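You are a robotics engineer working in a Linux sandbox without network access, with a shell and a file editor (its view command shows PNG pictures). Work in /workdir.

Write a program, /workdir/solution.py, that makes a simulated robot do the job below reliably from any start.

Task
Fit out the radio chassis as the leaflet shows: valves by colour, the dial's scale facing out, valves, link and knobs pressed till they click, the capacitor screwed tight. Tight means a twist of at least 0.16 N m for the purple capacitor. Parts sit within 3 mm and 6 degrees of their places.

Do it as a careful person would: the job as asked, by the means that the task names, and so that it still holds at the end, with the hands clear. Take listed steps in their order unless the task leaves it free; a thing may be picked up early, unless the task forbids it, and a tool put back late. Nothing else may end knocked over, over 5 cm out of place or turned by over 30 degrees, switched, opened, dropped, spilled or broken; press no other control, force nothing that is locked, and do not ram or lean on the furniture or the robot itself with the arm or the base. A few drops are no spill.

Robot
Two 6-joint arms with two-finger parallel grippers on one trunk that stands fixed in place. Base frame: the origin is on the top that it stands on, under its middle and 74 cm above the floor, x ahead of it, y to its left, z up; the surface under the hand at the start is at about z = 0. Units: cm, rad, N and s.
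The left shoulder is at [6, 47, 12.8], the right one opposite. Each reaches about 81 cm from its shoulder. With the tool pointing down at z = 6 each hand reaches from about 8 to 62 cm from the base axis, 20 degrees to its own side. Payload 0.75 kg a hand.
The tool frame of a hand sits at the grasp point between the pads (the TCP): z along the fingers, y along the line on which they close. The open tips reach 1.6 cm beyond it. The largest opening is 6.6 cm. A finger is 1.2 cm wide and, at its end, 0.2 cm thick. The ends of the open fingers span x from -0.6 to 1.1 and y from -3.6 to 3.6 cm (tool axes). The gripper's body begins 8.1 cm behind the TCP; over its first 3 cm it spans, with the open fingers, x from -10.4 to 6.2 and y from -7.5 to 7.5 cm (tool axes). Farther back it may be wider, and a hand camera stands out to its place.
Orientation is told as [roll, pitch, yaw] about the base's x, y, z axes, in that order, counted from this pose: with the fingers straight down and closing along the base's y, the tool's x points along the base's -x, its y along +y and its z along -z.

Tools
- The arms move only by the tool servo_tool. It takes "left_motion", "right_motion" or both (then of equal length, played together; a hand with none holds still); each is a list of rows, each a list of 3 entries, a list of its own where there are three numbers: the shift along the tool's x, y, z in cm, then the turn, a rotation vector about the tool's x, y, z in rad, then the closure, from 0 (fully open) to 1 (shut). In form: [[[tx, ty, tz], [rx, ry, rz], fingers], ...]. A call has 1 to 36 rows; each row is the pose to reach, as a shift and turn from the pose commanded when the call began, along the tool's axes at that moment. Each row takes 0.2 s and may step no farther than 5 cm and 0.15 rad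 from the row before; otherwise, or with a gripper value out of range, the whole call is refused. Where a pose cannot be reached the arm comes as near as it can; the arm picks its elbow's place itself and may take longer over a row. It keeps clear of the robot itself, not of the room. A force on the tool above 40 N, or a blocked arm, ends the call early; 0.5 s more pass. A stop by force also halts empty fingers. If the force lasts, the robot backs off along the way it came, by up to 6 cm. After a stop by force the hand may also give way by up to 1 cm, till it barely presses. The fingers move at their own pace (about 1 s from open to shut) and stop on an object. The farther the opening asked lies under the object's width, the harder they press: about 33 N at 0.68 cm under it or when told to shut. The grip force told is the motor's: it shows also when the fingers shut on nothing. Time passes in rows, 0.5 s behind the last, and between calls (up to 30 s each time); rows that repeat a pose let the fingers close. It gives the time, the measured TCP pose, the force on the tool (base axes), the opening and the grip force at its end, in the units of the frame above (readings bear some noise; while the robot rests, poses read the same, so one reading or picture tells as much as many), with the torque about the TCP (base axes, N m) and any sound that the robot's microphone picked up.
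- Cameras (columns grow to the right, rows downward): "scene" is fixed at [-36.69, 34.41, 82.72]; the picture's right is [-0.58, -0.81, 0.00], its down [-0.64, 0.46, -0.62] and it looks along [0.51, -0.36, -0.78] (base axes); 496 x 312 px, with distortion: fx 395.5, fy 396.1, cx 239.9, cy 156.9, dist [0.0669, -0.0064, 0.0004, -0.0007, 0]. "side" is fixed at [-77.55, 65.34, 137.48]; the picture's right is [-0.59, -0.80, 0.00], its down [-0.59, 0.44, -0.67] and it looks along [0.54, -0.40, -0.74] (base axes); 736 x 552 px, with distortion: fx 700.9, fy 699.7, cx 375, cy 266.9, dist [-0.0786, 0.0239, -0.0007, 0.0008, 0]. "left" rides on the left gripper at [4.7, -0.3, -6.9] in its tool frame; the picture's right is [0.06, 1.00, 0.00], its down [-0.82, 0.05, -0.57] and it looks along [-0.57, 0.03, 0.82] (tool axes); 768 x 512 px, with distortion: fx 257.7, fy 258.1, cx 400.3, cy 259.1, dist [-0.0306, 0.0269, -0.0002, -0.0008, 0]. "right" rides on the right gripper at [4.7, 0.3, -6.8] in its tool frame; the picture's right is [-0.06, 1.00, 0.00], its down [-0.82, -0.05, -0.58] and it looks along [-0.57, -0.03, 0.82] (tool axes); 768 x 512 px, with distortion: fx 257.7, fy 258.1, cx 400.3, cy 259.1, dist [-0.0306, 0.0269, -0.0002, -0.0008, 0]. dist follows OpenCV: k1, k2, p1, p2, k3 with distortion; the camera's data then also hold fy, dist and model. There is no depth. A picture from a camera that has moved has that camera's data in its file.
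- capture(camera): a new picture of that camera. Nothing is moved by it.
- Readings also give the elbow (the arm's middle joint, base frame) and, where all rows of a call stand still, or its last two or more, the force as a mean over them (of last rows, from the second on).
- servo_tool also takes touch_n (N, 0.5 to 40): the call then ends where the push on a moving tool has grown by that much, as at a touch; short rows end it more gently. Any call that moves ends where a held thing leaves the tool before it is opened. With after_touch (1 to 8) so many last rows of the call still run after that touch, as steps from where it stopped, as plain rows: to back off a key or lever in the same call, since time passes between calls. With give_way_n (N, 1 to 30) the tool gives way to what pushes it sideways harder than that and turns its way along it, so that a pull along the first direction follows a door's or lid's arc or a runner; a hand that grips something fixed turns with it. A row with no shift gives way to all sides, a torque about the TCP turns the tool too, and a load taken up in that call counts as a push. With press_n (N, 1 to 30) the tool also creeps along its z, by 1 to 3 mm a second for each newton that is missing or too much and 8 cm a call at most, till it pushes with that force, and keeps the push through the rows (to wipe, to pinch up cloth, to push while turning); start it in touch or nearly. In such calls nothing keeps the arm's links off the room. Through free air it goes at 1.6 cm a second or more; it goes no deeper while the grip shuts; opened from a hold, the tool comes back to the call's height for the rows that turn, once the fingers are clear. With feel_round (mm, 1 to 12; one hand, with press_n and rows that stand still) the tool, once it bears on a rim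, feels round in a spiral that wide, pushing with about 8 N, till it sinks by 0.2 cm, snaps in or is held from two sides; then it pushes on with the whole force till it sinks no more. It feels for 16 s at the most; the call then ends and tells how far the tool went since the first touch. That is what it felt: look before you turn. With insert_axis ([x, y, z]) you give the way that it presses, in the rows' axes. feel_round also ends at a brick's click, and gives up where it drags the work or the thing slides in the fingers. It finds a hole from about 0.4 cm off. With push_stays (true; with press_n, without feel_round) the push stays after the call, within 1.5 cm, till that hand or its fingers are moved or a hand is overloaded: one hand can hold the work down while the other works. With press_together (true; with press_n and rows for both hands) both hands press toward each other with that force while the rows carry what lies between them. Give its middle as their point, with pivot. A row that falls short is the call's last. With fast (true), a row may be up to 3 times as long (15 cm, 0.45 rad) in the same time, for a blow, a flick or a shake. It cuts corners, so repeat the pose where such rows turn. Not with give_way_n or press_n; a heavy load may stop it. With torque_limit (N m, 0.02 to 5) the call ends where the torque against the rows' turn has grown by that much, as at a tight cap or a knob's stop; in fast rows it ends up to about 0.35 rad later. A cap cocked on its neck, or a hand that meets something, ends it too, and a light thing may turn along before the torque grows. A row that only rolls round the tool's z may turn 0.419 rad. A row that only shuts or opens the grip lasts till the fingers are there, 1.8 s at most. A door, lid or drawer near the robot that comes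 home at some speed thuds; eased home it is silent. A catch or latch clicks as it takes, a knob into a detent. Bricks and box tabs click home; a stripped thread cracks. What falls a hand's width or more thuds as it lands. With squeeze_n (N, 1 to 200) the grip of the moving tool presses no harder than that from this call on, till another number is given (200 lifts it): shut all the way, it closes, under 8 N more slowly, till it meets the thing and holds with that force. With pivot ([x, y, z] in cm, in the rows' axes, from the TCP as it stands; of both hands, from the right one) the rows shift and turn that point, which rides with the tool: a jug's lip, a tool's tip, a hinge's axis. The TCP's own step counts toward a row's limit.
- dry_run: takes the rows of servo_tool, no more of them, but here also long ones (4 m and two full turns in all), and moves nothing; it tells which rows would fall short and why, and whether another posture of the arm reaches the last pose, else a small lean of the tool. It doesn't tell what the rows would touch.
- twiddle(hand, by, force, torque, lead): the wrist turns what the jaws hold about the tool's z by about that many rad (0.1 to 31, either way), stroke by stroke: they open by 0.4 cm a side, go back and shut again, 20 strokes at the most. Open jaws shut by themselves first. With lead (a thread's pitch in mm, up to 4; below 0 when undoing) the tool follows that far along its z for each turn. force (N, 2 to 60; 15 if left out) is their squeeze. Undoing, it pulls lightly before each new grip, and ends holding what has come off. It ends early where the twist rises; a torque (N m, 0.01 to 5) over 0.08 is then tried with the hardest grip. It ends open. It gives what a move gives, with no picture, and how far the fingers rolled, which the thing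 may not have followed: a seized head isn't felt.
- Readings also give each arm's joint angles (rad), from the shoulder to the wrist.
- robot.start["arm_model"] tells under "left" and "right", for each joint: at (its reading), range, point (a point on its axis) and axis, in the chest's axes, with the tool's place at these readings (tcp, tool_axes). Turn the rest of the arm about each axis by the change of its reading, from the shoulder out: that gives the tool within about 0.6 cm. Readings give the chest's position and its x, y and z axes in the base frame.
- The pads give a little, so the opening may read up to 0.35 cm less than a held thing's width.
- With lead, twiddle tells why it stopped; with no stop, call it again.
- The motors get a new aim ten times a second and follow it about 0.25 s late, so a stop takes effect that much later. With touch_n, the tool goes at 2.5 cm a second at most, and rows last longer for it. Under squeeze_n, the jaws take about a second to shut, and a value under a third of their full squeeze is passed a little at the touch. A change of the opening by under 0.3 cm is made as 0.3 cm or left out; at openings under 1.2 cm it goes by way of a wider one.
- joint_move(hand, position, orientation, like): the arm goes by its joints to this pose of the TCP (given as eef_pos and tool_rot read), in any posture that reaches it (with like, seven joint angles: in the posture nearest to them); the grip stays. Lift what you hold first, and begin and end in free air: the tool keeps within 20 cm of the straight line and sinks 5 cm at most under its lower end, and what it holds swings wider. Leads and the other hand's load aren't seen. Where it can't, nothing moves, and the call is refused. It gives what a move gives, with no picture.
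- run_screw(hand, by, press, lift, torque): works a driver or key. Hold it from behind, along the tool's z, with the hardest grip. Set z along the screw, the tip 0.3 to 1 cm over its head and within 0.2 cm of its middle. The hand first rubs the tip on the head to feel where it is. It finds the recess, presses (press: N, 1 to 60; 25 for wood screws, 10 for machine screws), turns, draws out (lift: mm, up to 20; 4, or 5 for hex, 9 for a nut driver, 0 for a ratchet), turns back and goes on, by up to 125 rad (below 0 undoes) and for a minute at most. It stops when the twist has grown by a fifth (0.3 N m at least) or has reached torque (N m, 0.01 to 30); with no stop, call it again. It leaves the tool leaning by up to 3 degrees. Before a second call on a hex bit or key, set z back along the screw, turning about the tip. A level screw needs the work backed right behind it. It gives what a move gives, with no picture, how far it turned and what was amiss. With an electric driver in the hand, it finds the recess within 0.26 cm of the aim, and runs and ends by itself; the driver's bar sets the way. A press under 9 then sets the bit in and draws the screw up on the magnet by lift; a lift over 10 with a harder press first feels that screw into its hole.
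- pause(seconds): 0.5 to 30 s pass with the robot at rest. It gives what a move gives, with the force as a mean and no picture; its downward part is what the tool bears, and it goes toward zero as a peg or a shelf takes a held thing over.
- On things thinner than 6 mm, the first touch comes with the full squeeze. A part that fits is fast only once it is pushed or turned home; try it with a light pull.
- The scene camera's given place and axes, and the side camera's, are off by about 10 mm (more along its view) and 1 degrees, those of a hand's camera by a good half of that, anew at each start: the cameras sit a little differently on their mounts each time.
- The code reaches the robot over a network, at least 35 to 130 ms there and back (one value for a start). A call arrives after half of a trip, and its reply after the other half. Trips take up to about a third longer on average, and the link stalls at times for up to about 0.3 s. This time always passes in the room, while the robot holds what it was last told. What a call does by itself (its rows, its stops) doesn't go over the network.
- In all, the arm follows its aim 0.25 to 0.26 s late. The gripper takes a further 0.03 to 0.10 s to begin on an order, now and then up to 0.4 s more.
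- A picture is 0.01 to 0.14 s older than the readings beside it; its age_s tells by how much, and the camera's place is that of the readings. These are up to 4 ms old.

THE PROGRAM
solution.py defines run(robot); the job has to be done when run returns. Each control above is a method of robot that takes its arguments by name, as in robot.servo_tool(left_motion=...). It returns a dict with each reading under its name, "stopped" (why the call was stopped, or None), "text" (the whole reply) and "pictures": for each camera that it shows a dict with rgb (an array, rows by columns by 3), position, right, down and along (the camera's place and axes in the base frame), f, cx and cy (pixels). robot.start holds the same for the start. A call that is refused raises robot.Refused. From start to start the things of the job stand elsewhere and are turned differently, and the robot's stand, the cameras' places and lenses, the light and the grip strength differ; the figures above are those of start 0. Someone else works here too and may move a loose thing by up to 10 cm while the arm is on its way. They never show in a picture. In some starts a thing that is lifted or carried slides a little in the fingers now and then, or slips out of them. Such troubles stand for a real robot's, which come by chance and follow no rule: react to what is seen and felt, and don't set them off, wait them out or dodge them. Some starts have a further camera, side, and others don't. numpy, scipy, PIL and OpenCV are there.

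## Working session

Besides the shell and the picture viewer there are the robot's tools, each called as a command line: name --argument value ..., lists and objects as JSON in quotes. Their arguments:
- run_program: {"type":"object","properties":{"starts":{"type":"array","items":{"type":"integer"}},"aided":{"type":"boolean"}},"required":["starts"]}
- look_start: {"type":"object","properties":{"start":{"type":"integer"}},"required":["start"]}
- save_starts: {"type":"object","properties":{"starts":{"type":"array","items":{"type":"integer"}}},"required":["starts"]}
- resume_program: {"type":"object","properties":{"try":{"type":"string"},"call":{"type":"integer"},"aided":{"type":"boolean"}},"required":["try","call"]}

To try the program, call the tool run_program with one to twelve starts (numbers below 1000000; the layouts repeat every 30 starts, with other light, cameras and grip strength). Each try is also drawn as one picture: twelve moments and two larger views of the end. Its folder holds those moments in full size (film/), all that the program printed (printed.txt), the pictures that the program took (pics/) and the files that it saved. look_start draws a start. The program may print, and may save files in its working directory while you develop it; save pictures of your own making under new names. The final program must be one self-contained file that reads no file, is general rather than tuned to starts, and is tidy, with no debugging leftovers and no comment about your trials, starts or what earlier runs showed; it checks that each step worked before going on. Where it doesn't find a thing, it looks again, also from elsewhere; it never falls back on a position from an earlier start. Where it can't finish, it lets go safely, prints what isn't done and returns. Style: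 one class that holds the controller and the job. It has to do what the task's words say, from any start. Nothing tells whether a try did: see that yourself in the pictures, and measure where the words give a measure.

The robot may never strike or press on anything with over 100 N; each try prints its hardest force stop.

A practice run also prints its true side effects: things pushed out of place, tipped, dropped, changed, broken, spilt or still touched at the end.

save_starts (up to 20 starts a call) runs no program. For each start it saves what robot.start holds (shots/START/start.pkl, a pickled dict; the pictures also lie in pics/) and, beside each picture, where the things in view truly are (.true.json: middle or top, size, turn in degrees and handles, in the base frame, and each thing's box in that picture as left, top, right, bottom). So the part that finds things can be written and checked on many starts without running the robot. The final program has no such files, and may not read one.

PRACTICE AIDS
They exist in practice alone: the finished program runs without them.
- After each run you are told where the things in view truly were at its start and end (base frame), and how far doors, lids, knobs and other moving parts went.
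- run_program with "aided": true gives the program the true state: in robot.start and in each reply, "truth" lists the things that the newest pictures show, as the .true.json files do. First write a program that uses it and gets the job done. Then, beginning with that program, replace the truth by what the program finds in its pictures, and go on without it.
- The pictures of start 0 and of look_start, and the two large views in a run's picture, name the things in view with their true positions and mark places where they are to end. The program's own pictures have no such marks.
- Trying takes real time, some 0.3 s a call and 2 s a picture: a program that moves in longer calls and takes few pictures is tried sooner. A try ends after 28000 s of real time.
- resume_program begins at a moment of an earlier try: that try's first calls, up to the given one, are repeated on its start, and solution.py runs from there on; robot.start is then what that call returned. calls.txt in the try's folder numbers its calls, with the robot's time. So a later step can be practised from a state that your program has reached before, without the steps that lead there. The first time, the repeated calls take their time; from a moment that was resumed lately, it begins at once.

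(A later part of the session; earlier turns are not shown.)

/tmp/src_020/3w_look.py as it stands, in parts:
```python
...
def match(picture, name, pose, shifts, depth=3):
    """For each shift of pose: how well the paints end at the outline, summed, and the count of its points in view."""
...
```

run_program --starts '[78,82,84,86,88,80,89,73,70,67]' --aided true

```text
start 78: the program ran to its end; ended at 883 s after 603 calls; force stops 0; side effects: none; picture: runs/020_start78/film.png
truly, at the start (base frame, cm): copper valve shield middle [2.7, 16.4, 3.3], turned -51.0 degrees; square coil can middle [30.9, -19.8, 2.9], turned -66.0 degrees; square coil can middle [31.5, -28.9, 2.9], turned -118.0 degrees; tuning dial plate middle [21.0, -28.2, 3.4], turned -84.0 degrees; red radio valve middle [21.7, 28.5, 4.8], turned -80.0 degrees; yellow radio valve middle [26.7, 35.7, 5.4], turned -80.0 degrees; green radio valve middle [20.6, 34.6, 4.5], turned -80.0 degrees; blue radio valve middle [28.9, 23.5, 5.2], turned -80.0 degrees; white radio valve middle [27.8, 29.6, 5.8], turned -80.0 degrees; voltage link middle [22.7, 22.4, 2.5], turned -80.0 degrees; purple capacitor middle [36.4, -35.7, 3.0], turned -55.0 degrees; radio knob middle [3.3, -12.5, 1.0], turned -90.0 degrees; radio knob middle [13.8, -36.0, 1.0], turned -125.0 degrees; radio knob middle [2.4, -24.2, 1.0], turned -112.0 degrees; radio leaflet middle [49.7, 1.4, 13.3], turned -82.0 degrees; valve block middle [24.7, 29.1, 1.0], turned -80.0 degrees
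truly, at the end (base frame, cm): copper valve shield middle [19.4, 0.0, 7.7], turned -78.0 degrees; square coil can middle [25.8, 6.5, 7.1], turned -90.0 degrees; square coil can middle [25.8, 13.0, 7.1], turned -90.0 degrees; tuning dial plate middle [12.4, 8.0, 7.0], turned -90.0 degrees; red radio valve middle [19.4, 12.4, 8.5], turned -155.0 degrees; yellow radio valve middle [19.4, 6.2, 9.0], turned -170.0 degrees; green radio valve middle [19.4, 0.0, 8.2], turned -125.0 degrees; blue radio valve middle [19.4, -6.1, 8.9], turned -109.0 degrees; white radio valve middle [19.4, -12.4, 9.4], turned -94.0 degrees; voltage link middle [25.8, -5.4, 6.1], turned 145.0 degrees; purple capacitor middle [25.8, 0.4, 7.4], turned -9.0 degrees; radio knob middle [12.8, -13.4, 5.7], turned -75.0 degrees; radio knob middle [12.8, -8.2, 5.7], turned 40.0 degrees; radio knob middle [12.8, -3.0, 5.7], turned -156.0 degrees; valve block middle [24.7, 29.1, 1.0], turned -80.0 degrees; dial block middle [21.0, -28.2, 1.0], turned -84.0 degrees
The chassis is fitted out.

start 82: the program ran to its end; ended at 463 s after 263 calls; force stops 0; side effects: none; picture: runs/020_start82/film.png
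truly, at the start (base frame, cm): copper valve shield middle [13.2, 25.9, 3.3], turned -87.0 degrees; square coil can middle [14.3, -20.8, 2.9], turned -116.0 degrees; square coil can middle [27.0, -27.3, 2.9], turned -117.0 degrees; tuning dial plate middle [19.5, -34.4, 3.4], turned -96.0 degrees; red radio valve middle [23.5, 34.0, 4.8], turned -101.0 degrees; yellow radio valve middle [30.7, 38.9, 5.4], turned -101.0 degrees; green radio valve middle [24.6, 40.0, 4.5], turned -101.0 degrees; blue radio valve middle [28.4, 26.7, 5.2], turned -101.0 degrees; white radio valve middle [29.6, 32.8, 5.8], turned -101.0 degrees; voltage link middle [22.3, 27.9, 2.5], turned -101.0 degrees; purple capacitor middle [29.8, -41.9, 3.0], turned -76.0 degrees; radio knob middle [0.4, -13.4, 1.0], turned -76.0 degrees; radio knob middle [1.4, -28.9, 1.0], turned -56.0 degrees; radio knob middle [13.1, -31.8, 1.0], turned -121.0 degrees; radio leaflet middle [46.3, -2.1, 13.3], turned -77.0 degrees; radio chassis middle [19.0, 0.0, 4.6], turned -90.0 degrees
truly, at the end (base frame, cm): copper valve shield middle [13.2, 25.9, 3.3], turned -87.0 degrees; square coil can middle [25.8, 13.0, 7.1], turned -90.0 degrees; square coil can middle [25.8, 6.6, 7.1], turned -90.0 degrees; tuning dial plate middle [19.5, -34.4, 3.4], turned -96.0 degrees; red radio valve middle [23.5, 34.0, 4.8], turned -101.0 degrees; yellow radio valve middle [30.7, 38.9, 5.4], turned -101.0 degrees; green radio valve middle [24.6, 40.0, 4.5], turned -101.0 degrees; blue radio valve middle [28.4, 26.7, 5.2], turned -101.0 degrees; white radio valve middle [29.6, 32.8, 5.8], turned -101.0 degrees; voltage link middle [22.3, 27.9, 2.5], turned -101.0 degrees; purple capacitor middle [28.4, -36.4, 1.6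], turned -168.0 degrees; radio knob middle [0.4, -13.4, 1.0], turned -76.0 degrees; radio knob middle [1.4, -28.9, 1.0], turned -56.0 degrees; radio knob middle [13.1, -31.8, 1.0], turned -121.0 degrees; valve block middle [26.5, 33.4, 1.0], turned -101.0 degrees; dial block middle [19.5, -34.4, 1.0], turned -96.0 degrees
Stopped: no capacitor is in sight. Not fitted: capacitor, link, yellow, green, red, white, blue, shield, dial, knob, knob, knob.

start 84: the program ran to its end; ended at 893 s after 658 calls; force stops 0; side effects: none; picture: runs/020_start84/film.png
truly, at the start (base frame, cm): copper valve shield middle [7.3, 27.0, 3.3], turned -73.0 degrees; square coil can middle [30.3, -21.3, 2.9], turned -75.0 degrees; square coil can middle [29.3, -31.3, 2.9], turned -85.0 degrees; tuning dial plate middle [18.2, -30.3, 3.4], turned -62.0 degrees; red radio valve middle [18.6, 28.1, 4.8], turned -92.0 degrees; yellow radio valve middle [25.1, 34.0, 5.4], turned -92.0 degrees; green radio valve middle [18.9, 34.3, 4.5], turned -92.0 degrees; blue radio valve middle [24.5, 21.7, 5.2], turned -92.0 degrees; white radio valve middle [24.8, 27.8, 5.8], turned -92.0 degrees; voltage link middle [18.3, 21.9, 2.5], turned -92.0 degrees; purple capacitor middle [38.4, -39.1, 3.0], turned -56.0 degrees; radio knob middle [5.6, -24.6, 1.0], turned -95.0 degrees; radio knob middle [0.2, -30.8, 1.0], turned -82.0 degrees; radio knob middle [-1.0, -22.6, 1.0], turned -73.0 degrees; radio leaflet middle [45.4, -5.5, 13.3], turned -87.0 degrees; valve block middle [21.7, 28.0, 1.0], turned -92.0 degrees
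truly, at the end (base frame, cm): copper valve shield middle [19.4, 0.0, 7.7], turned -104.0 degrees; square coil can middle [25.8, 6.6, 7.1], turned 0.0 degrees; square coil can middle [25.8, 12.9, 7.1], turned 0.0 degrees; tuning dial plate middle [12.4, 8.0, 7.0], turned -90.0 degrees; red radio valve middle [19.4, 12.4, 8.5], turned -152.0 degrees; yellow radio valve middle [19.4, 6.2, 9.1], turned -168.0 degrees; green radio valve middle [19.4, 0.0, 8.1], turned -122.0 degrees; blue radio valve middle [19.4, -6.2, 8.9], turned -108.0 degrees; white radio valve middle [19.4, -12.5, 9.5], turned -106.0 degrees; voltage link middle [25.8, -5.4, 6.1], turned 147.0 degrees; purple capacitor middle [25.8, 0.4, 7.4], turned 4.0 degrees; radio knob middle [12.8, -8.2, 5.7], turned 40.0 degrees; radio knob middle [12.8, -13.4, 5.7], turned -126.0 degrees; radio knob middle [12.8, -3.0, 5.7], turned -118.0 degrees; dial block middle [18.2, -30.3, 1.0], turned -62.0 degrees; valve block middle [21.7, 28.0, 1.0], turned -92.0 degrees
The chassis is fitted out.

start 86: the program ran to its end; ended at 921 s after 689 calls; force stops 0; side effects: none; picture: runs/020_start86/film.png
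truly, at the start (base frame, cm): copper valve shield middle [4.7, 22.4, 3.3], turned -69.0 degrees; square coil can middle [23.4, -19.7, 2.9], turned -102.0 degrees; square coil can middle [14.5, -20.7, 2.9], turned -115.0 degrees; tuning dial plate middle [18.4, -32.5, 3.4], turned -63.0 degrees; red radio valve middle [22.8, 31.3, 4.8], turned -84.0 degrees; yellow radio valve middle [28.3, 38.2, 5.4], turned -84.0 degrees; green radio valve middle [22.1, 37.5, 4.5], turned -84.0 degrees; blue radio valve middle [29.6, 25.8, 5.2], turned -84.0 degrees; white radio valve middle [29.0, 32.0, 5.8], turned -84.0 degrees; voltage link middle [23.4, 25.2, 2.5], turned -84.0 degrees; purple capacitor middle [32.7, -39.8, 3.0], turned -101.0 degrees; radio knob middle [6.7, -23.9, 1.0], turned -65.0 degrees; radio knob middle [8.0, -29.9, 1.0], turned -55.0 degrees; radio knob middle [-0.7, -25.6, 1.0], turned -115.0 degrees; radio leaflet middle [46.2, -11.0, 13.3], turned -102.0 degrees; radio chassis middle [19.0, 0.0, 4.6], turned -90.0 degrees
truly, at the end (base frame, cm): copper valve shield middle [19.3, 0.0, 7.7], turned -100.0 degrees; square coil can middle [25.8, 6.5, 7.1], turned -90.0 degrees; square coil can middle [25.8, 13.0, 7.1], turned -90.0 degrees; tuning dial plate middle [12.4, 8.0, 7.0], turned -90.0 degrees; red radio valve middle [19.4, 12.4, 8.4], turned -159.0 degrees; yellow radio valve middle [19.4, 6.1, 9.1], turned -174.0 degrees; green radio valve middle [19.4, 0.0, 8.2], turned -130.0 degrees; blue radio valve middle [19.3, -6.2, 8.9], turned -114.0 degrees; white radio valve middle [19.3, -12.4, 9.5], turned -114.0 degrees; voltage link middle [25.8, -5.5, 6.1], turned 157.0 degrees; purple capacitor middle [25.8, 0.3, 7.4], turned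 -35.0 degrees; radio knob middle [12.8, -3.0, 5.7], turned -95.0 degrees; radio knob middle [12.8, -8.2, 5.7], turned 96.0 degrees; radio knob middle [12.8, -13.4, 5.7], turned 36.0 degrees; dial block middle [18.3, -32.6, 1.0], turned -63.0 degrees; valve block middle [25.9, 31.7, 1.0], turned -84.0 degrees
The chassis is fitted out.

start 88: the program ran to its end; ended at 890 s after 680 calls; force stops 0; side effects: none; picture: runs/020_start88/film.png
truly, at the start (base frame, cm): copper valve shield middle [0.0, 23.6, 3.3], turned -127.0 degrees; square coil can middle [29.9, -20.5, 2.9], turned -97.0 degrees; square coil can middle [33.3, -30.6, 2.9], turned -100.0 degrees; tuning dial plate middle [16.0, -30.1, 3.4], turned -79.0 degrees; red radio valve middle [19.8, 29.5, 4.8], turned -102.0 degrees; yellow radio valve middle [27.2, 34.2, 5.4], turned -102.0 degrees; green radio valve middle [21.1, 35.6, 4.5], turned -102.0 degrees; blue radio valve middle [24.5, 22.1, 5.2], turned -102.0 degrees; white radio valve middle [25.8, 28.2, 5.8], turned -102.0 degrees; voltage link middle [18.4, 23.5, 2.5], turned -102.0 degrees; purple capacitor middle [35.5, -40.7, 3.0], turned -71.0 degrees; radio knob middle [5.2, -10.4, 1.0], turned -57.0 degrees; radio knob middle [7.1, -20.4, 1.0], turned -118.0 degrees; radio knob middle [3.4, -32.0, 1.0], turned -80.0 degrees; radio chassis middle [19.0, 0.0, 4.6], turned -90.0 degrees; radio leaflet middle [46.9, -2.6, 13.3], turned -84.0 degrees
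truly, at the end (base frame, cm): copper valve shield middle [19.4, 0.0, 7.7], turned -138.0 degrees; square coil can middle [25.8, 13.0, 7.1], turned -90.0 degrees; square coil can middle [25.8, 6.6, 7.1], turned 0.0 degrees; tuning dial plate middle [12.4, 7.9, 7.0], turned -90.0 degrees; red radio valve middle [19.4, 12.4, 8.5], turned -163.0 degrees; yellow radio valve middle [19.4, 6.2, 9.0], turned -88.0 degrees; green radio valve middle [19.4, 0.0, 8.2], turned -118.0 degrees; blue radio valve middle [19.4, -6.2, 8.8], turned -133.0 degrees; white radio valve middle [19.4, -12.4, 9.5], turned -118.0 degrees; voltage link middle [25.8, -5.4, 6.1], turned 159.0 degrees; purple capacitor middle [25.8, 0.4, 7.4], turned -10.0 degrees; radio knob middle [12.8, -13.4, 5.7], turned -54.0 degrees; radio knob middle [12.8, -3.0, 5.7], turned -147.0 degrees; radio knob middle [12.8, -8.2, 5.7], turned 40.0 degrees; valve block middle [22.8, 28.9, 1.0], turned -102.0 degrees; dial block middle [16.0, -30.1, 1.0], turned -79.0 degrees
The chassis is fitted out.

start 80: the program ran to its end; ended at 847 s after 597 calls; force stops 0; side effects: none; picture: runs/020_start80/film.png
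truly, at the start (base frame, cm): copper valve shield middle [4.5, 24.9, 3.3], turned -65.0 degrees; square coil can middle [26.9, -24.8, 2.9], turned -54.0 degrees; square coil can middle [26.6, -30.9, 2.9], turned -84.0 degrees; tuning dial plate middle [17.9, -32.8, 3.4], turned -69.0 degrees; red radio valve middle [20.1, 32.9, 4.8], turned -104.0 degrees; yellow radio valve middle [27.6, 37.4, 5.4], turned -104.0 degrees; green radio valve middle [21.6, 38.9, 4.5], turned -104.0 degrees; blue radio valve middle [24.7, 25.4, 5.2], turned -104.0 degrees; white radio valve middle [26.2, 31.4, 5.8], turned -104.0 degrees; voltage link middle [18.7, 26.8, 2.5], turned -104.0 degrees; purple capacitor middle [29.2, -43.3, 3.0], turned -128.0 degrees; radio knob middle [4.7, -23.4, 1.0], turned -114.0 degrees; radio knob middle [0.9, -17.9, 1.0], turned -77.0 degrees; radio knob middle [3.7, -28.9, 1.0], turned -60.0 degrees; radio chassis middle [19.0, 0.0, 4.6], turned -90.0 degrees; radio leaflet middle [45.9, -12.7, 13.3], turned -76.0 degrees
truly, at the end (base frame, cm): copper valve shield middle [19.4, 0.0, 7.7], turned -95.0 degrees; square coil can middle [25.8, 6.6, 7.1], turned 0.0 degrees; square coil can middle [25.8, 13.0, 7.1], turned -90.0 degrees; tuning dial plate middle [12.4, 8.1, 7.0], turned -90.0 degrees; red radio valve middle [19.4, 12.4, 8.5], turned -169.0 degrees; yellow radio valve middle [19.4, 6.2, 9.0], turned -89.0 degrees; green radio valve middle [19.4, 0.0, 8.1], turned -118.0 degrees; blue radio valve middle [19.4, -6.1, 8.9], turned -118.0 degrees; white radio valve middle [19.4, -12.4, 9.4], turned -119.0 degrees; voltage link middle [25.8, -5.4, 6.1], turned 151.0 degrees; purple capacitor middle [25.8, 0.4, 7.4], turned -68.0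 degrees; radio knob middle [12.8, -8.2, 5.7], turned 21.0 degrees; radio knob middle [12.8, -3.0, 5.7], turned -122.0 degrees; radio knob middle [12.8, -13.4, 5.7], turned 75.0 degrees; valve block middle [23.2, 32.1, 1.0], turned -104.0 degrees; dial block middle [17.7, -32.9, 1.0], turned -69.0 degrees
The chassis is fitted out.

start 89: the program ran to its end; ended at 1017 s after 766 calls; force stops 0; side effects: none; picture: runs/020_start89/film.png
truly, at the start (base frame, cm): copper valve shield middle [0.6, 30.9, 3.3], turned -123.0 degrees; square coil can middle [24.9, -20.8, 2.9], turned -72.0 degrees; square coil can middle [35.1, -27.4, 2.9], turned -72.0 degrees; tuning dial plate middle [17.4, -23.6, 3.4], turned -105.0 degrees; red radio valve middle [18.5, 34.7, 4.8], turned -96.0 degrees; yellow radio valve middle [25.3, 40.2, 5.4], turned -96.0 degrees; green radio valve middle [19.2, 40.9, 4.5], turned -96.0 degrees; blue radio valve middle [24.0, 27.9, 5.2], turned -96.0 degrees; white radio valve middle [24.7, 34.1, 5.8], turned -96.0 degrees; voltage link middle [17.8, 28.5, 2.5], turned -96.0 degrees; purple capacitor middle [16.4, -38.5, 3.0], turned -110.0 degrees; radio knob middle [2.0, -18.1, 1.0], turned -96.0 degrees; radio knob middle [3.4, -23.2, 1.0], turned -66.0 degrees; radio knob middle [9.9, -19.8, 1.0], turned -62.0 degrees; valve block middle [21.6, 34.4, 1.0], turned -96.0 degrees; radio loudspeaker middle [53.0, 53.0, 3.4], turned -75.0 degrees
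truly, at the end (base frame, cm): copper valve shield middle [19.4, 5.0, 7.7], turned -137.0 degrees; square coil can middle [25.8, 18.0, 7.1], turned 0.0 degrees; square coil can middle [25.7, 11.6, 7.1], turned -90.0 degrees; tuning dial plate middle [12.4, 12.9, 7.0], turned -90.0 degrees; red radio valve middle [19.4, 17.4, 8.5], turned -171.0 degrees; yellow radio valve middle [19.4, 11.2, 9.1], turned -171.0 degrees; green radio valve middle [19.4, 5.0, 8.2], turned -171.0 degrees; blue radio valve middle [19.4, -1.2, 8.9], turned -127.0 degrees; white radio valve middle [19.4, -7.4, 9.4], turned -96.0 degrees; voltage link middle [25.8, -0.4, 6.1], turned 128.0 degrees; purple capacitor middle [25.8, 5.4, 7.4], turned -170.0 degrees; radio knob middle [12.8, -3.2, 5.7], turned -157.0 degrees; radio knob middle [12.8, 2.0, 5.7], turned -96.0 degrees; radio knob middle [12.8, -8.4, 5.7], turned -107.0 degrees; valve block middle [21.6, 34.4, 1.0], turned -96.0 degrees; dial block middle [17.3, -23.6, 1.0], turned -105.0 degrees
The chassis is fitted out.

start 73: the program ran to its end; ended at 900 s after 613 calls; force stops 0; side effects: none; picture: runs/020_start73/film.png
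truly, at the start (base frame, cm): copper valve shield middle [11.7, 28.0, 3.3], turned -126.0 degrees; square coil can middle [27.2, -24.0, 2.9], turned -86.0 degrees; square coil can middle [29.2, -32.2, 2.9], turned -113.0 degrees; tuning dial plate middle [19.2, -25.4, 3.4], turned -80.0 degrees; red radio valve middle [20.3, 28.6, 4.8], turned -93.0 degrees; yellow radio valve middle [26.8, 34.5, 5.4], turned -93.0 degrees; green radio valve middle [20.6, 34.8, 4.5], turned -93.0 degrees; blue radio valve middle [26.2, 22.1, 5.2], turned -93.0 degrees; white radio valve middle [26.5, 28.3, 5.8], turned -93.0 degrees; voltage link middle [20.0, 22.4, 2.5], turned -93.0 degrees; purple capacitor middle [38.9, -39.1, 3.0], turned -85.0 degrees; radio knob middle [1.6, -16.0, 1.0], turned -74.0 degrees; radio knob middle [8.1, -27.2, 1.0], turned -115.0 degrees; radio knob middle [14.5, -36.9, 1.0], turned -106.0 degrees; radio chassis middle [19.0, 0.0, 4.6], turned -90.0 degrees; radio leaflet middle [47.0, -6.8, 13.3], turned -77.0 degrees
truly, at the end (base frame, cm): copper valve shield middle [19.4, 0.1, 7.7], turned -169.0 degrees; square coil can middle [25.8, 6.6, 7.1], turned 0.0 degrees; square coil can middle [25.8, 13.0, 7.1], turned -90.0 degrees; tuning dial plate middle [12.4, 7.9, 7.0], turned -90.0 degrees; red radio valve middle [19.4, 12.4, 8.4], turned -169.0 degrees; yellow radio valve middle [19.4, 6.2, 9.0], turned -167.0 degrees; green radio valve middle [19.4, 0.0, 8.2], turned -122.0 degrees; blue radio valve middle [19.4, -6.1, 8.9], turned -108.0 degrees; white radio valve middle [19.4, -12.4, 9.4], turned -106.0 degrees; voltage link middle [25.8, -5.4, 6.1], turned 147.0 degrees; purple capacitor middle [25.8, 0.4, 7.4], turned -25.0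 degrees; radio knob middle [12.8, -13.4, 5.7], turned 60.0 degrees; radio knob middle [12.8, -3.0, 5.7], turned -145.0 degrees; radio knob middle [12.8, -8.2, 5.7], turned 74.0 degrees; valve block middle [23.4, 28.4, 1.0], turned -93.0 degrees; dial block middle [19.2, -25.4, 1.0], turned -80.0 degrees
The chassis is fitted out.

start 70: the program ran to its end; ended at 861 s after 622 calls; force stops 0; side effects: none; picture: runs/020_start70/film.png
truly, at the start (base frame, cm): copper valve shield middle [5.0, 15.4, 3.3], turned -109.0 degrees; square coil can middle [26.9, -25.2, 2.9], turned -100.0 degrees; square coil can middle [37.5, -30.8, 2.9], turned -59.0 degrees; tuning dial plate middle [16.7, -26.4, 3.4], turned -84.0 degrees; red radio valve middle [24.2, 31.6, 4.8], turned -86.0 degrees; yellow radio valve middle [29.9, 38.3, 5.4], turned -86.0 degrees; green radio valve middle [23.7, 37.8, 4.5], turned -86.0 degrees; blue radio valve middle [30.8, 25.9, 5.2], turned -86.0 degrees; white radio valve middle [30.4, 32.1, 5.8], turned -86.0 degrees; voltage link middle [24.7, 25.4, 2.5], turned -86.0 degrees; purple capacitor middle [36.1, -36.6, 3.0], turned -90.0 degrees; radio knob middle [-0.2, -19.7, 1.0], turned -111.0 degrees; radio knob middle [5.5, -30.4, 1.0], turned -63.0 degrees; radio knob middle [-1.2, -28.9, 1.0], turned -110.0 degrees; radio leaflet middle [49.4, -2.9, 13.3], turned -91.0 degrees; radio chassis middle [19.0, 0.0, 4.6], turned -90.0 degrees
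truly, at the end (base frame, cm): copper valve shield middle [19.4, 0.0, 7.7], turned -137.0 degrees; square coil can middle [25.8, 13.0, 7.1], turned -90.0 degrees; square coil can middle [25.8, 6.6, 7.1], turned 90.0 degrees; tuning dial plate middle [12.4, 7.9, 7.0], turned -90.0 degrees; red radio valve middle [19.4, 12.4, 8.4], turned -161.0 degrees; yellow radio valve middle [19.4, 6.2, 9.1], turned -12.0 degrees; green radio valve middle [19.4, 0.0, 8.2], turned -116.0 degrees; blue radio valve middle [19.4, -6.1, 8.9], turned -117.0 degrees; white radio valve middle [19.4, -12.4, 9.5], turned -116.0 degrees; voltage link middle [25.8, -5.4, 6.1], turned 155.0 degrees; purple capacitor middle [25.8, 0.4, 7.4], turned -45.0 degrees; radio knob middle [12.8, -13.4, 5.7], turned 40.0 degrees; radio knob middle [12.8, -3.0, 5.7], turned -95.0 degrees; radio knob middle [12.8, -8.2, 5.7], turned 25.0 degrees; valve block middle [27.3, 31.9, 1.0], turned -86.0 degrees; dial block middle [16.6, -26.5, 1.0], turned -84.0 degrees
The chassis is fitted out.

start 67: the program ran to its end; ended at 905 s after 689 calls; force stops 0; side effects: none; picture: runs/020_start67/film.png
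truly, at the start (base frame, cm): copper valve shield middle [11.1, 20.7, 3.3], turned -104.0 degrees; square coil can middle [33.0, -14.4, 2.9], turned -88.0 degrees; square coil can middle [26.2, -33.2, 2.9], turned -122.0 degrees; tuning dial plate middle [17.7, -28.3, 3.4], turned -99.0 degrees; red radio valve middle [18.2, 30.8, 4.8], turned -87.0 degrees; yellow radio valve middle [24.1, 37.3, 5.4], turned -87.0 degrees; green radio valve middle [17.9, 36.9, 4.5], turned -87.0 degrees; blue radio valve middle [24.7, 24.9, 5.2], turned -87.0 degrees; white radio valve middle [24.4, 31.1, 5.8], turned -87.0 degrees; voltage link middle [18.5, 24.6, 2.5], turned -87.0 degrees; purple capacitor middle [36.8, -28.2, 3.0], turned -86.0 degrees; radio knob middle [-1.0, -14.9, 1.0], turned -61.0 degrees; radio knob middle [5.2, -20.4, 1.0], turned -117.0 degrees; radio knob middle [9.7, -32.7, 1.0], turned -104.0 degrees; radio leaflet middle [46.7, 6.5, 13.3], turned -88.0 degrees; radio chassis middle [19.0, 0.0, 4.6], turned -90.0 degrees
truly, at the end (base frame, cm): copper valve shield middle [19.4, 0.0, 7.7], turned -149.0 degrees; square coil can middle [25.8, 6.5, 7.1], turned -90.0 degrees; square coil can middle [25.8, 12.9, 7.1], turned -90.0 degrees; tuning dial plate middle [12.4, 8.0, 7.0], turned -90.0 degrees; red radio valve middle [19.4, 12.4, 8.4], turned -162.0 degrees; yellow radio valve middle [19.4, 6.2, 9.0], turned -87.0 degrees; green radio valve middle [19.4, 0.0, 8.2], turned -117.0 degrees; blue radio valve middle [19.4, -6.2, 8.8], turned -117.0 degrees; white radio valve middle [19.4, -12.4, 9.4], turned -102.0 degrees; voltage link middle [25.8, -5.4, 6.1], turned 156.0 degrees; purple capacitor middle [25.8, 0.4, 7.4], turned -55.0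 degrees; radio knob middle [12.8, -13.4, 5.7], turned -121.0 degrees; radio knob middle [12.8, -3.0, 5.7], turned -147.0 degrees; radio knob middle [12.8, -8.2, 5.7], turned 46.0 degrees; valve block middle [21.3, 30.9, 1.0], turned -87.0 degrees; dial block middle [17.8, -28.3, 1.0], turned -99.0 degrees
The chassis is fitted out.
```

```bash
cd /workdir/runs; grep -H "TROUBLE\|^END\|STOP\|slot \|seat False" 020*/say.txt | cut -c1-190; echo; grep -A60 "STEP 2 " 020_start82/say.txt | cut -c1-200
```

```text
020_start67/say.txt:   seat False [-0.18 -0.17  0.53] force [0.7, 1.9, 12.5]
020_start67/say.txt:   STOP 218 stopped in row 18 (right hand): the torque grew by the amount asked; the commanded pose is now the measured one
020_start67/say.txt:   seat False [0.13 0.01 0.98] force [-0.3, -1.0, 12.2]
020_start67/say.txt:   seat False [-0.01  0.03  0.96] force [-1.2, 0.9, 11.6]
020_start67/say.txt:   seat False [-0.02 -0.14  1.03] force [3.2, -9.6, 1.5]
020_start67/say.txt:   seat False [-0.01 -0.2   0.99] force [1.0, -1.3, 13.2]
020_start67/say.txt:      slot True [-0.01  0.09 -0.36] [-0.5, -0.4, 11.4]
020_start67/say.txt:   seat False [0.02 0.06 0.96] force [-0.5, -4.8, 13.5]
020_start67/say.txt:END t 905.2 calls 689 cpu 67.643554635 fitted 14
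020_start70/say.txt:   STOP 193 stopped in row 19 (right hand): the torque grew by the amount asked; the commanded pose is now the measured one
020_start70/say.txt:      slot True [-0.11 -0.02  0.04] [-0.4, 3.8, 8.0]
020_start70/say.txt:   seat False [0.05 0.16 0.98] force [-1.3, -4.2, 14.9]
020_start70/say.txt:END t 861.0 calls 622 cpu 64.930968239 fitted 14
020_start73/say.txt:   STOP 201 stopped in row 16 (right hand): the torque grew by the amount asked; the commanded pose is now the measured one
020_start73/say.txt:      slot True [-0.07 -0.03  0.05] [-0.5, 4.5, 8.3]
020_start73/say.txt:   seat False [-0.06  0.1   1.07] force [0.0, -2.1, 16.3]
020_start73/say.txt:END t 899.7 calls 613 cpu 65.939156001 fitted 14
020_start78/say.txt:   STOP 199 stopped in row 18 (right hand): the torque grew by the amount asked; the commanded pose is now the measured one
020_start78/say.txt:      slot True [-0.01  0.15 -0.26] [-0.5, -1.0, 9.5]
020_start78/say.txt:END t 882.6 calls 603 cpu 63.178074299 fitted 14
020_start80/say.txt:   STOP 197 stopped in row 17 (right hand): the torque grew by the amount asked; the commanded pose is now the measured one
020_start80/say.txt:      slot True [-0.04 -0.07 -0.01] [-0.2, 3.1, 11.6]
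020_start80/say.txt:END t 847.0 calls 597 cpu 63.750823353 fitted 14
020_start82/say.txt:   STOP 153 stopped in row 3 (right hand): the held thing left the tool; the commanded pose is now the measured one
020_start82/say.txt:TROUBLE 153 Trouble('stopped in row 3 (right hand): the held thing left the tool; the commanded pose is now the measured one') gap 0.0
020_start82/say.txt:END t 462.6 calls 263 cpu 47.949535167 fitted 2
020_start84/say.txt:   seat False [ 0.18 -0.26  0.93] force [-1.6, 3.7, 15.9]
020_start84/say.txt:   STOP 210 stopped in row 16 (right hand): the torque grew by the amount asked; the commanded pose is now the measured one
020_start84/say.txt:   seat False [ 0.17 -0.22  1.06] force [-0.4, -1.4, 10.8]
020_start84/say.txt:      slot True [-0.04 -0.08 -0.03] [-0.1, -0.6, 12.5]
020_start84/say.txt:TROUBLE 616 Trouble('the hand does not get down to the knob') gap 4.28
020_start84/say.txt:END t 892.9 calls 658 cpu 64.892968153 fitted 14
020_start86/say.txt:   STOP 207 stopped in row 16 (right hand): the torque grew by the amount asked; the commanded pose is now the measured one
020_start86/say.txt:   seat False [ 0.01 -0.07  0.93] force [-0.8, 1.9, 4.9]
020_start86/say.txt:   seat False [0.03 0.07 7.77] force [2.2, -7.2, 1.2]
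020_start86/say.txt:      slot True [ 0.01 -0.2  -0.06] [0.9, 0.4, 10.7]
020_start86/say.txt:END t 921.0 calls 689 cpu 67.283918544 fitted 14
020_start88/say.txt:   seat False [ 0.09 -0.22  0.88] force [-2.0, 4.0, 17.2]
020_start88/say.txt:   STOP 220 stopped in row 15 (right hand): the torque grew by the amount asked; the commanded pose is now the measured one
020_start88/say.txt:   seat False [0.13 0.15 1.46] force [2.8, -6.5, 0.0]
020_start88/say.txt:   seat False [ 0.06 -0.1   0.92] force [1.3, -7.8, 1.2]
020_start88/say.txt:      slot True [-0.07 -0.11  0.07] [0.1, 1.4, 7.6]
020_start88/say.txt:END t 890.1 calls 680 cpu 64.12758148 fitted 14
020_start89/say.txt:   STOP 282 stopped in row 19 (left hand): the torque grew by the amount asked; the commanded pose is now the measured one
020_start89/say.txt:TROUBLE 380 Trouble('the hand does not get down to the green') gap 4.42
020_start89/say.txt:TROUBLE 394 Trouble('the hand does not get down to the green') gap 4.42
020_start89/say.txt:TROUBLE 413 Trouble('the hand does not get down to the green') gap 4.42
020_start89/say.txt:      slot True [-0.03 -0.11 -0.06] [1.0, 5.8, 5.7]
020_start89/say.txt:   seat False [-0.03  0.16  1.08] force [-1.7, -4.5, 16.6]
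020_start89/say.txt:END t 1016.8 calls 766 cpu 72.545362519 fitted 14

STEP 2 capacitor call 137
PLAN capacitor right lean -0.00 yaw 15/60 cost 0.6 from [ 10.85 -42.08   0.  ] call 139 t 247 cpu 0.2/41
   look 142 1.2 0.61 shift [0.05 0.1  0.04] true-est [-0.1   0.08 -0.04] tilt 0
   look 146 0.45 0.58 shift [-0.04  0.01  0.15] true-est [-0.06  0.08 -0.18] tilt 0
   STOP 153 stopped in row 3 (right hand): the held thing left the tool; the commanded pose is now the measured one
TROUBLE 153 Trouble('stopped in row 3 (right hand): the held thing left the tool; the commanded pose is now the measured one') gap 0.0
LOOK capacitor 1 Trouble('stopped in row 3 (right hand): the held thing left the tool; the commanded pose is now the measured one')
STOCK missing ['capacitor'] ['leaflet', 'block'] cpu 0.2
STOCK missing ['capacitor'] ['leaflet', 'block'] cpu 0.0
LOOK capacitor 2 Lost('no capacitor is in sight')
STOCK missing ['capacitor'] ['leaflet', 'block'] cpu 0.2
STOCK missing ['capacitor'] ['leaflet', 'block'] cpu 0.1
LOOK capacitor 3 Lost('no capacitor is in sight')
STOCK missing ['capacitor'] ['leaflet', 'block'] cpu 0.3
STOCK missing ['capacitor'] ['leaflet', 'block'] cpu 0.1
LOOK capacitor 4 Lost('no capacitor is in sight')
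STOCK missing ['capacitor'] ['leaflet', 'block'] cpu 0.2
STOCK missing ['capacitor'] ['leaflet', 'block'] cpu 0.1
LOOK capacitor 5 Lost('no capacitor is in sight')
STOCK missing ['capacitor'] ['leaflet', 'block'] cpu 0.2
STOCK missing ['capacitor'] ['leaflet', 'block'] cpu 0.1
LOOK capacitor 6 Lost('no capacitor is in sight')
STOCK missing ['capacitor'] ['leaflet', 'block'] cpu 0.3
STOCK missing ['capacitor'] ['leaflet', 'block'] cpu 0.1
END t 462.6 calls 263 cpu 47.949535167 fitted 2
```

View /workdir/runs/020_start82/film.png

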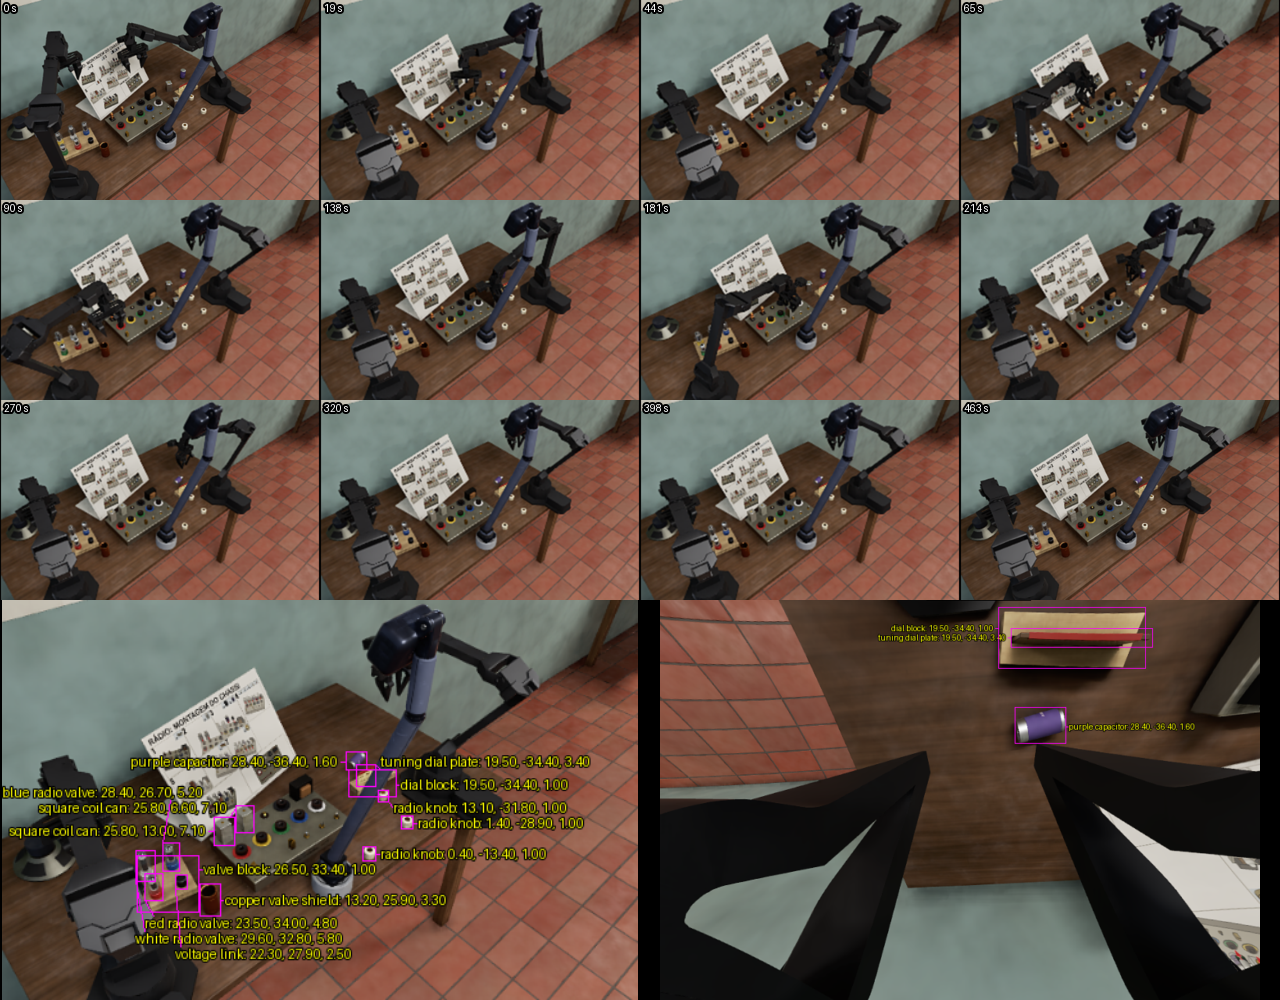

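```bash
cd /workdir/runs; grep -l "left the tool\|slipped" */say.txt */printed.txt 2>/dev/null; grep -B6 -A3 "left the tool" 015_start13/say.txt | cut -c1-200 | head -20; sed -n 146,156p 020_start82/calls.txt; sed -n 150,158p 015_start13/calls.txt
python - <<'E'
import re,glob,numpy as np
for f in sorted(glob.glob('/workdir/runs/0[12]*/say.txt')):
    name=None; out=[]
    for l in open(f):
        if l.startswith('PLAN'): name=l.split()[1]
        m=re.match(r'\s+held (\d+) (\w+) ([\d.-]+) shift \[([^\]]*)\]',l)
        if m and name!='dial':
            v=np.array(m[4].split(),float)
            if np.linalg.norm(v)>0.35: out.append(f'{name}@{m[1]}{m[2][0]}:{v}')
    if out: print(f.split('/')[-2],*out)
E
```

```text
015_start13/say.txt
020_start82/say.txt
   seat True [0.03 0.04 0.06] force [1.7, 2.4, 8.6]
   refer 54 0.77 shift [ 0.03 -0.02  0.  ] rot [-0.    0.03 -0.02]
   HOME can [0. 0. 0.] yaw 0.0 tilt 0
STEP 2 capacitor call 140
PLAN capacitor right lean -0.00 yaw 20/75 cost 0.6 from [ 19.9 -39.1   0. ] call 142 t 216 cpu 0.1/9
   held lifted true-est in tool [0.74 4.65 5.64] tilt 72 gap 2.74 true [ 17.5 -35.   -0.6]
   STOP 156 stopped in row 1 (right hand): the held thing left the tool; the commanded pose is now the measured one
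TROUBLE 156 Trouble('stopped in row 1 (right hand): the held thing left the tool; the commanded pose is now the measured one') gap 0.0
LOOK capacitor 1 Trouble('stopped in row 1 (right hand): the held thing left the tool; the commanded pose is now the measured one')
LYING {'name': 'purple capacitor', 'centre': [36.3, -35.7, 1.6], 'size': [3.2, 3.2, 6.0], 'yaw': -147.0, 'tilt': 90, 'foot_top_z': [-0.6, 3.8]}
LYING {'name': 'purple capacitor', 'centre': [36.3, -35.7, 1.6], 'size': [3.2, 3.2, 6.0], 'yaw': -147.0, 'tilt': 90, 'foot_top_z': [-0.6, 3.8]}
LYING {'name': 'purple capacitor', 'centre': [36.3, -35.7, 1.6], 'size': [3.2, 3.2, 6.0], 'yaw': -147.0, 'tilt': 90, 'foot_top_z': [-0.6, 3.8]}
146 260.7 s capture
147 261.7 s servo_tool
148 262.5 s servo_tool
149 263.4 s servo_tool
150 264.2 s servo_tool
151 265.5 s servo_tool
152 267.1 s servo_tool
153 268.6 s servo_tool
154 270.3 s servo_tool
155 272.1 s servo_tool
156 275.0 s servo_tool
150 229.0 s servo_tool
151 229.0 s capture
152 230.2 s servo_tool
153 231.8 s servo_tool
154 232.7 s servo_tool
155 232.8 s capture
156 234.0 s servo_tool
157 235.5 s servo_tool
158 237.3 s servo_tool
016_start35 white@325o:[-0.17  0.18  0.25]
016_start44 knob@580o:[-0.12 -0.14 -0.31]
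018_start19 can@121f:[ 0.   -0.04 -0.4 ] capacitor@163o:[-0.02 -0.01 -0.53] white@389o:[-0.05 -0.15  0.34] shield@454o:[ 0.01 -0.07 -0.43]
018_start45 link@302o:[ 0.08 -0.34 -0.12]
018_start50 can@60o:[ 0.01  0.1  -0.47]
018_start51 link@237o:[ 0.03 -0.15 -0.37] green@345o:[-0.04 -0.23 -1.31] green@348o:[-0.07  0.33  1.14]
018_start53 link@312o:[-0.01 -0.02  0.36]
020_start67 can@82o:[ 0.02  0.03 -0.51] link@261o:[ 0.08 -0.37  0.05]
```

```bash
cd /workdir/runs; grep -A32 "STEP 5 " 020_start89/say.txt | cut -c1-200; echo; grep -B6 -A12 "TROUBLE 616" 020_start84/say.txt | cut -c1-200; echo; grep -B16 -A12 "7.77" 020_start86/say.txt | cut -c1-200
```

```text
STEP 5 green call 369
PLAN green left lean -0.00 yaw -60/-90 cost 0.4 from [ 0.11 35.99  0.9 ] call 372 t 555 cpu 0.6/50
   look 375 1.2 0.41 shift [ 0.1   0.14 -0.01] true-est [-0.11 -0.23  0.01] tilt 0
TROUBLE 380 Trouble('the hand does not get down to the green') gap 4.42
LOOK green 1 Trouble('the hand does not get down to the green')
PLAN green left lean -0.15 yaw 30/-90 cost 1.2 from [ 0.21 36.13  0.89] call 386 t 571 cpu 0.7/51
   look 389 1.2 0.45 shift [-0.12 -0.14  0.01] true-est [ 0.01 -0.09  0.  ] tilt 0
TROUBLE 394 Trouble('the hand does not get down to the green') gap 4.42
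LOOK green 2 Trouble('the hand does not get down to the green')
PLAN green left lean 0.38 yaw -150/45 cost 1.9 from [ 0.09 35.99  0.9 ] call 404 t 589 cpu 0.9/53
   look 408 1.2 0.42 shift [ 0.27  0.04 -0.08] true-est [-0.27 -0.13  0.08] tilt 0
TROUBLE 413 Trouble('the hand does not get down to the green') gap 4.42
LOOK green 3 Trouble('the hand does not get down to the green')
PLAN green left lean -0.15 yaw -15/-90 cost 2.1 from [ 0.37 36.03  0.82] call 421 t 615 cpu 0.8/54
   look 425 1.2 0.43 shift [-0.22  0.04 -0.04] true-est [-0.04 -0.17  0.12] tilt 0
   look 428 0.45 0.46 shift [-0.02 -0.01  0.07] true-est [-0.02 -0.16  0.05] tilt 0
   held 432 free 0.46 shift [-0.03  0.06  0.08] lean [-0.1  0.3 -0. ] true-est [ 0.1  -0.26 -0.09] tilt 0 gap 2.6
   refer 79 0.81 shift [-0.12 -0.09  0.12] rot [0.08 0.21 0.05]
   held 434 over 0.43 shift [ 0.1   0.02 -0.03] lean [-0.1  0.1 -0. ] true-est [-0.04 -0.06  0.01] tilt 0 gap 2.6
   refer 83 0.77 shift [-0.01 -0.02 -0.05] rot [-0.02 -0.06 -0.02]
   held 439 over 0.44 shift [-0.01  0.01  0.02] lean [0.1 0.4 0. ] true-est [ 0.02 -0.05  0.04] tilt 0 gap 2.6
      sink True to 5.05 off [-0.01  0.13] z 5.25
      press 8 [-0.04  0.14  0.47] [-0.3, 0.4, 10.1]
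      press 13 [-0.04  0.16  0.34] [0.5, -2.4, 19.3]
      press 17 [-0.04  0.14  0.21] [1.4, -0.3, 20.6]
   HEARD 446 snap
      press 21 [-0.02  0.14 -0.08] [0.4, 0.6, 22.7]
      press 4 [-0.02  0.14 -0.07] [-1.3, 5.0, 8.1]
   seat True [-0.02  0.14 -0.07] force [-1.3, 5.0, 8.1]
   refer 145 0.85 shift [-0.04  0.03  0.02] rot [-0.09  0.01 -0.03]
   HOME green True 0.33 [0. 0. 0.] true-est [-0.   0.1  0. ] tilt 2
STEP 6 red call 450
PLAN red left lean -0.00 yaw -15/-90 cost 0.2 from [-0.72 29.62  0.9 ] call 452 t 658 cpu 0.5/55

   seat True [-0.03  0.01  0.03] force [-0.5, -1.2, 16.4]
   refer 52 0.68 shift [-0.01  0.02  0.02] rot [-0.1   0.18 -0.  ]
   HOME knob True 0.46 [0. 0. 0.] true-est [0. 0. 0.] tilt 0
STEP 13 knob call 604
PLAN knob right lean 0.20 yaw 135/45 cost 2.5 from [-18.82 -30.86   0.  ] call 608 t 832 cpu 0.6/63
   look 611 1.2 0.57 shift [-0.05  0.13  0.25] true-est [ 0.07 -0.07 -0.25] tilt 0
TROUBLE 616 Trouble('the hand does not get down to the knob') gap 4.28
LOOK knob 1 Trouble('the hand does not get down to the knob')
PLAN knob right lean 0.20 yaw 90/45 cost 2.6 from [-18.87 -30.73   0.25] call 620 t 849 cpu 0.6/64
   look 623 1.2 0.66 shift [-0.03  0.01  0.  ] true-est [ 0.1  -0.08 -0.26] tilt 0
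   look 629 0.45 0.61 shift [-0.05  0.01 -0.03] true-est [ 0.15 -0.09 -0.22] tilt 0
   held 637 free 0.55 shift [0.01 0.03 0.11] lean [ 0.  -0.5 -0. ] true-est [ 0.13 -0.12 -0.31] tilt 0 gap 2.75
   refer 43 0.80 shift [ 0.03 -0.05 -0.06] rot [-0.06  0.17 -0.17]
   held 639 over 0.53 shift [-0.06 -0.02 -0.07] lean [-0.  -0.7  0. ] true-est [ 0.03  0.02 -0.14] tilt 0 gap 2.75
   refer 42 0.81 shift [-0.06 -0.    0.01] rot [-0.12 -0.03 -0.05]
   held 644 over 0.54 shift [0.02 0.01 0.05] lean [ 0.  -0.9 -0. ] true-est [ 0.09 -0.02 -0.07] tilt 0 gap 2.75
      sink True to 5.2 off [-0.11 -0.07] z 5.4
      press 8 [-0.12 -0.04  0.49] [0.9, 8.6, 4.8]
      press 13 [-0.13 -0.05  0.2 ] [1.5, 7.7, 9.7]

      press 4 [-0.1   0.15 -0.04] [1.3, -4.7, 13.9]
   seat True [-0.1   0.15 -0.04] force [1.3, -4.7, 13.9]
   refer 113 0.84 shift [ 0.08 -0.   -0.  ] rot [-0.03  0.06 -0.04]
   HOME blue True 0.30 [0. 0. 0.] true-est [-0.1  0.1 -0.1] tilt 3
STEP 9 shield call 468
PLAN shield left lean -0.00 yaw -90/-120 cost 1.1 from [-14.62  22.3    0.  ] call 470 t 659 cpu 0.6/54
   look 473 1.2 0.46 shift [0.17 0.01 0.1 ] true-est [ 0.15  0.09 -0.1 ] tilt 0
   look 476 0.45 0.44 shift [ 0.02 -0.05 -0.03] true-est [ 0.14  0.14 -0.07] tilt 0
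   held 480 free 0.47 shift [-0.  -0.   0.1] lean [-0.2  0.8 -0. ] true-est [ 0.17  0.21 -0.12] tilt 0 gap 3.63
   refer 93 0.90 shift [-0.02  0.04  0.08] rot [-0.02  0.3   0.09]
   held 482 over 0.42 shift [ 0.03  0.   -0.02] lean [-0.2  1.  -0. ] true-est [-0.   -0.04 -0.04] tilt 1 gap 3.63
   refer 92 0.92 shift [0.03 0.07 0.  ] rot [-0.12  0.07 -0.01]
   held 487 over 0.39 shift [0.01 0.04 0.02] lean [-0.   1.2 -0. ] true-est [-0.01 -0.12 -0.09] tilt 0 gap 3.63
   refer 87 0.91 shift [-0.03 -0.03  0.08] rot [-0.08  0.11 -0.01]
   held 492 over 0.38 shift [ 0.04 -0.   -0.01] lean [ 0.   1.3 -0. ] true-est [-0.03 -0.07 -0.09] tilt 1 gap 3.63
      sink False to 4.6 off [0.03 0.07] z 12.17
   seat False [0.03 0.07 7.77] force [2.2, -7.2, 1.2]
   refer 93 0.91 shift [ 0.04  0.08 -0.2 ] rot [ 0.06  0.09 -0.01]
   held 499 over 0.37 shift [-0.05 -0.05  0.09] lean [-0.   0.3 -0. ] true-est [-0.06 -0.11 -0.03] tilt 1 gap 3.63
   refer 92 0.93 shift [-0.   -0.06  0.11] rot [-0.05 -0.05  0.02]
   held 504 over 0.40 shift [ 0.01  0.07 -0.05] lean [ 0.1  1.  -0. ] true-est [-0.11 -0.15 -0.09] tilt 1 gap 3.63
      sink True to 4.6 off [0.04 0.17] z 4.7
      press 4 [0.02 0.21 0.09] [0.8, -1.2, 4.1]
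   seat True [0.02 0.21 0.09] force [0.8, -1.2, 4.1]
   refer 125 0.87 shift [ 0.04  0.01 -0.07] rot [0.07 0.   0.02]
   HOME shield True 0.31 [0. 0. 0.] true-est [-0.1  0.   0. ] tilt 0
STEP 10 dial call 519
PLAN dial right lean 0.20 yaw 117/90 cost 0.9 from [ -1.07 -32.95   0.6 ] call 522 t 718 cpu 0.2/56
   look 525 1.2 0.35 shift [0.13 0.12 0.11] true-est [ 0.35  0.33 -0.11] dyaw 0.1 tilt 0
```

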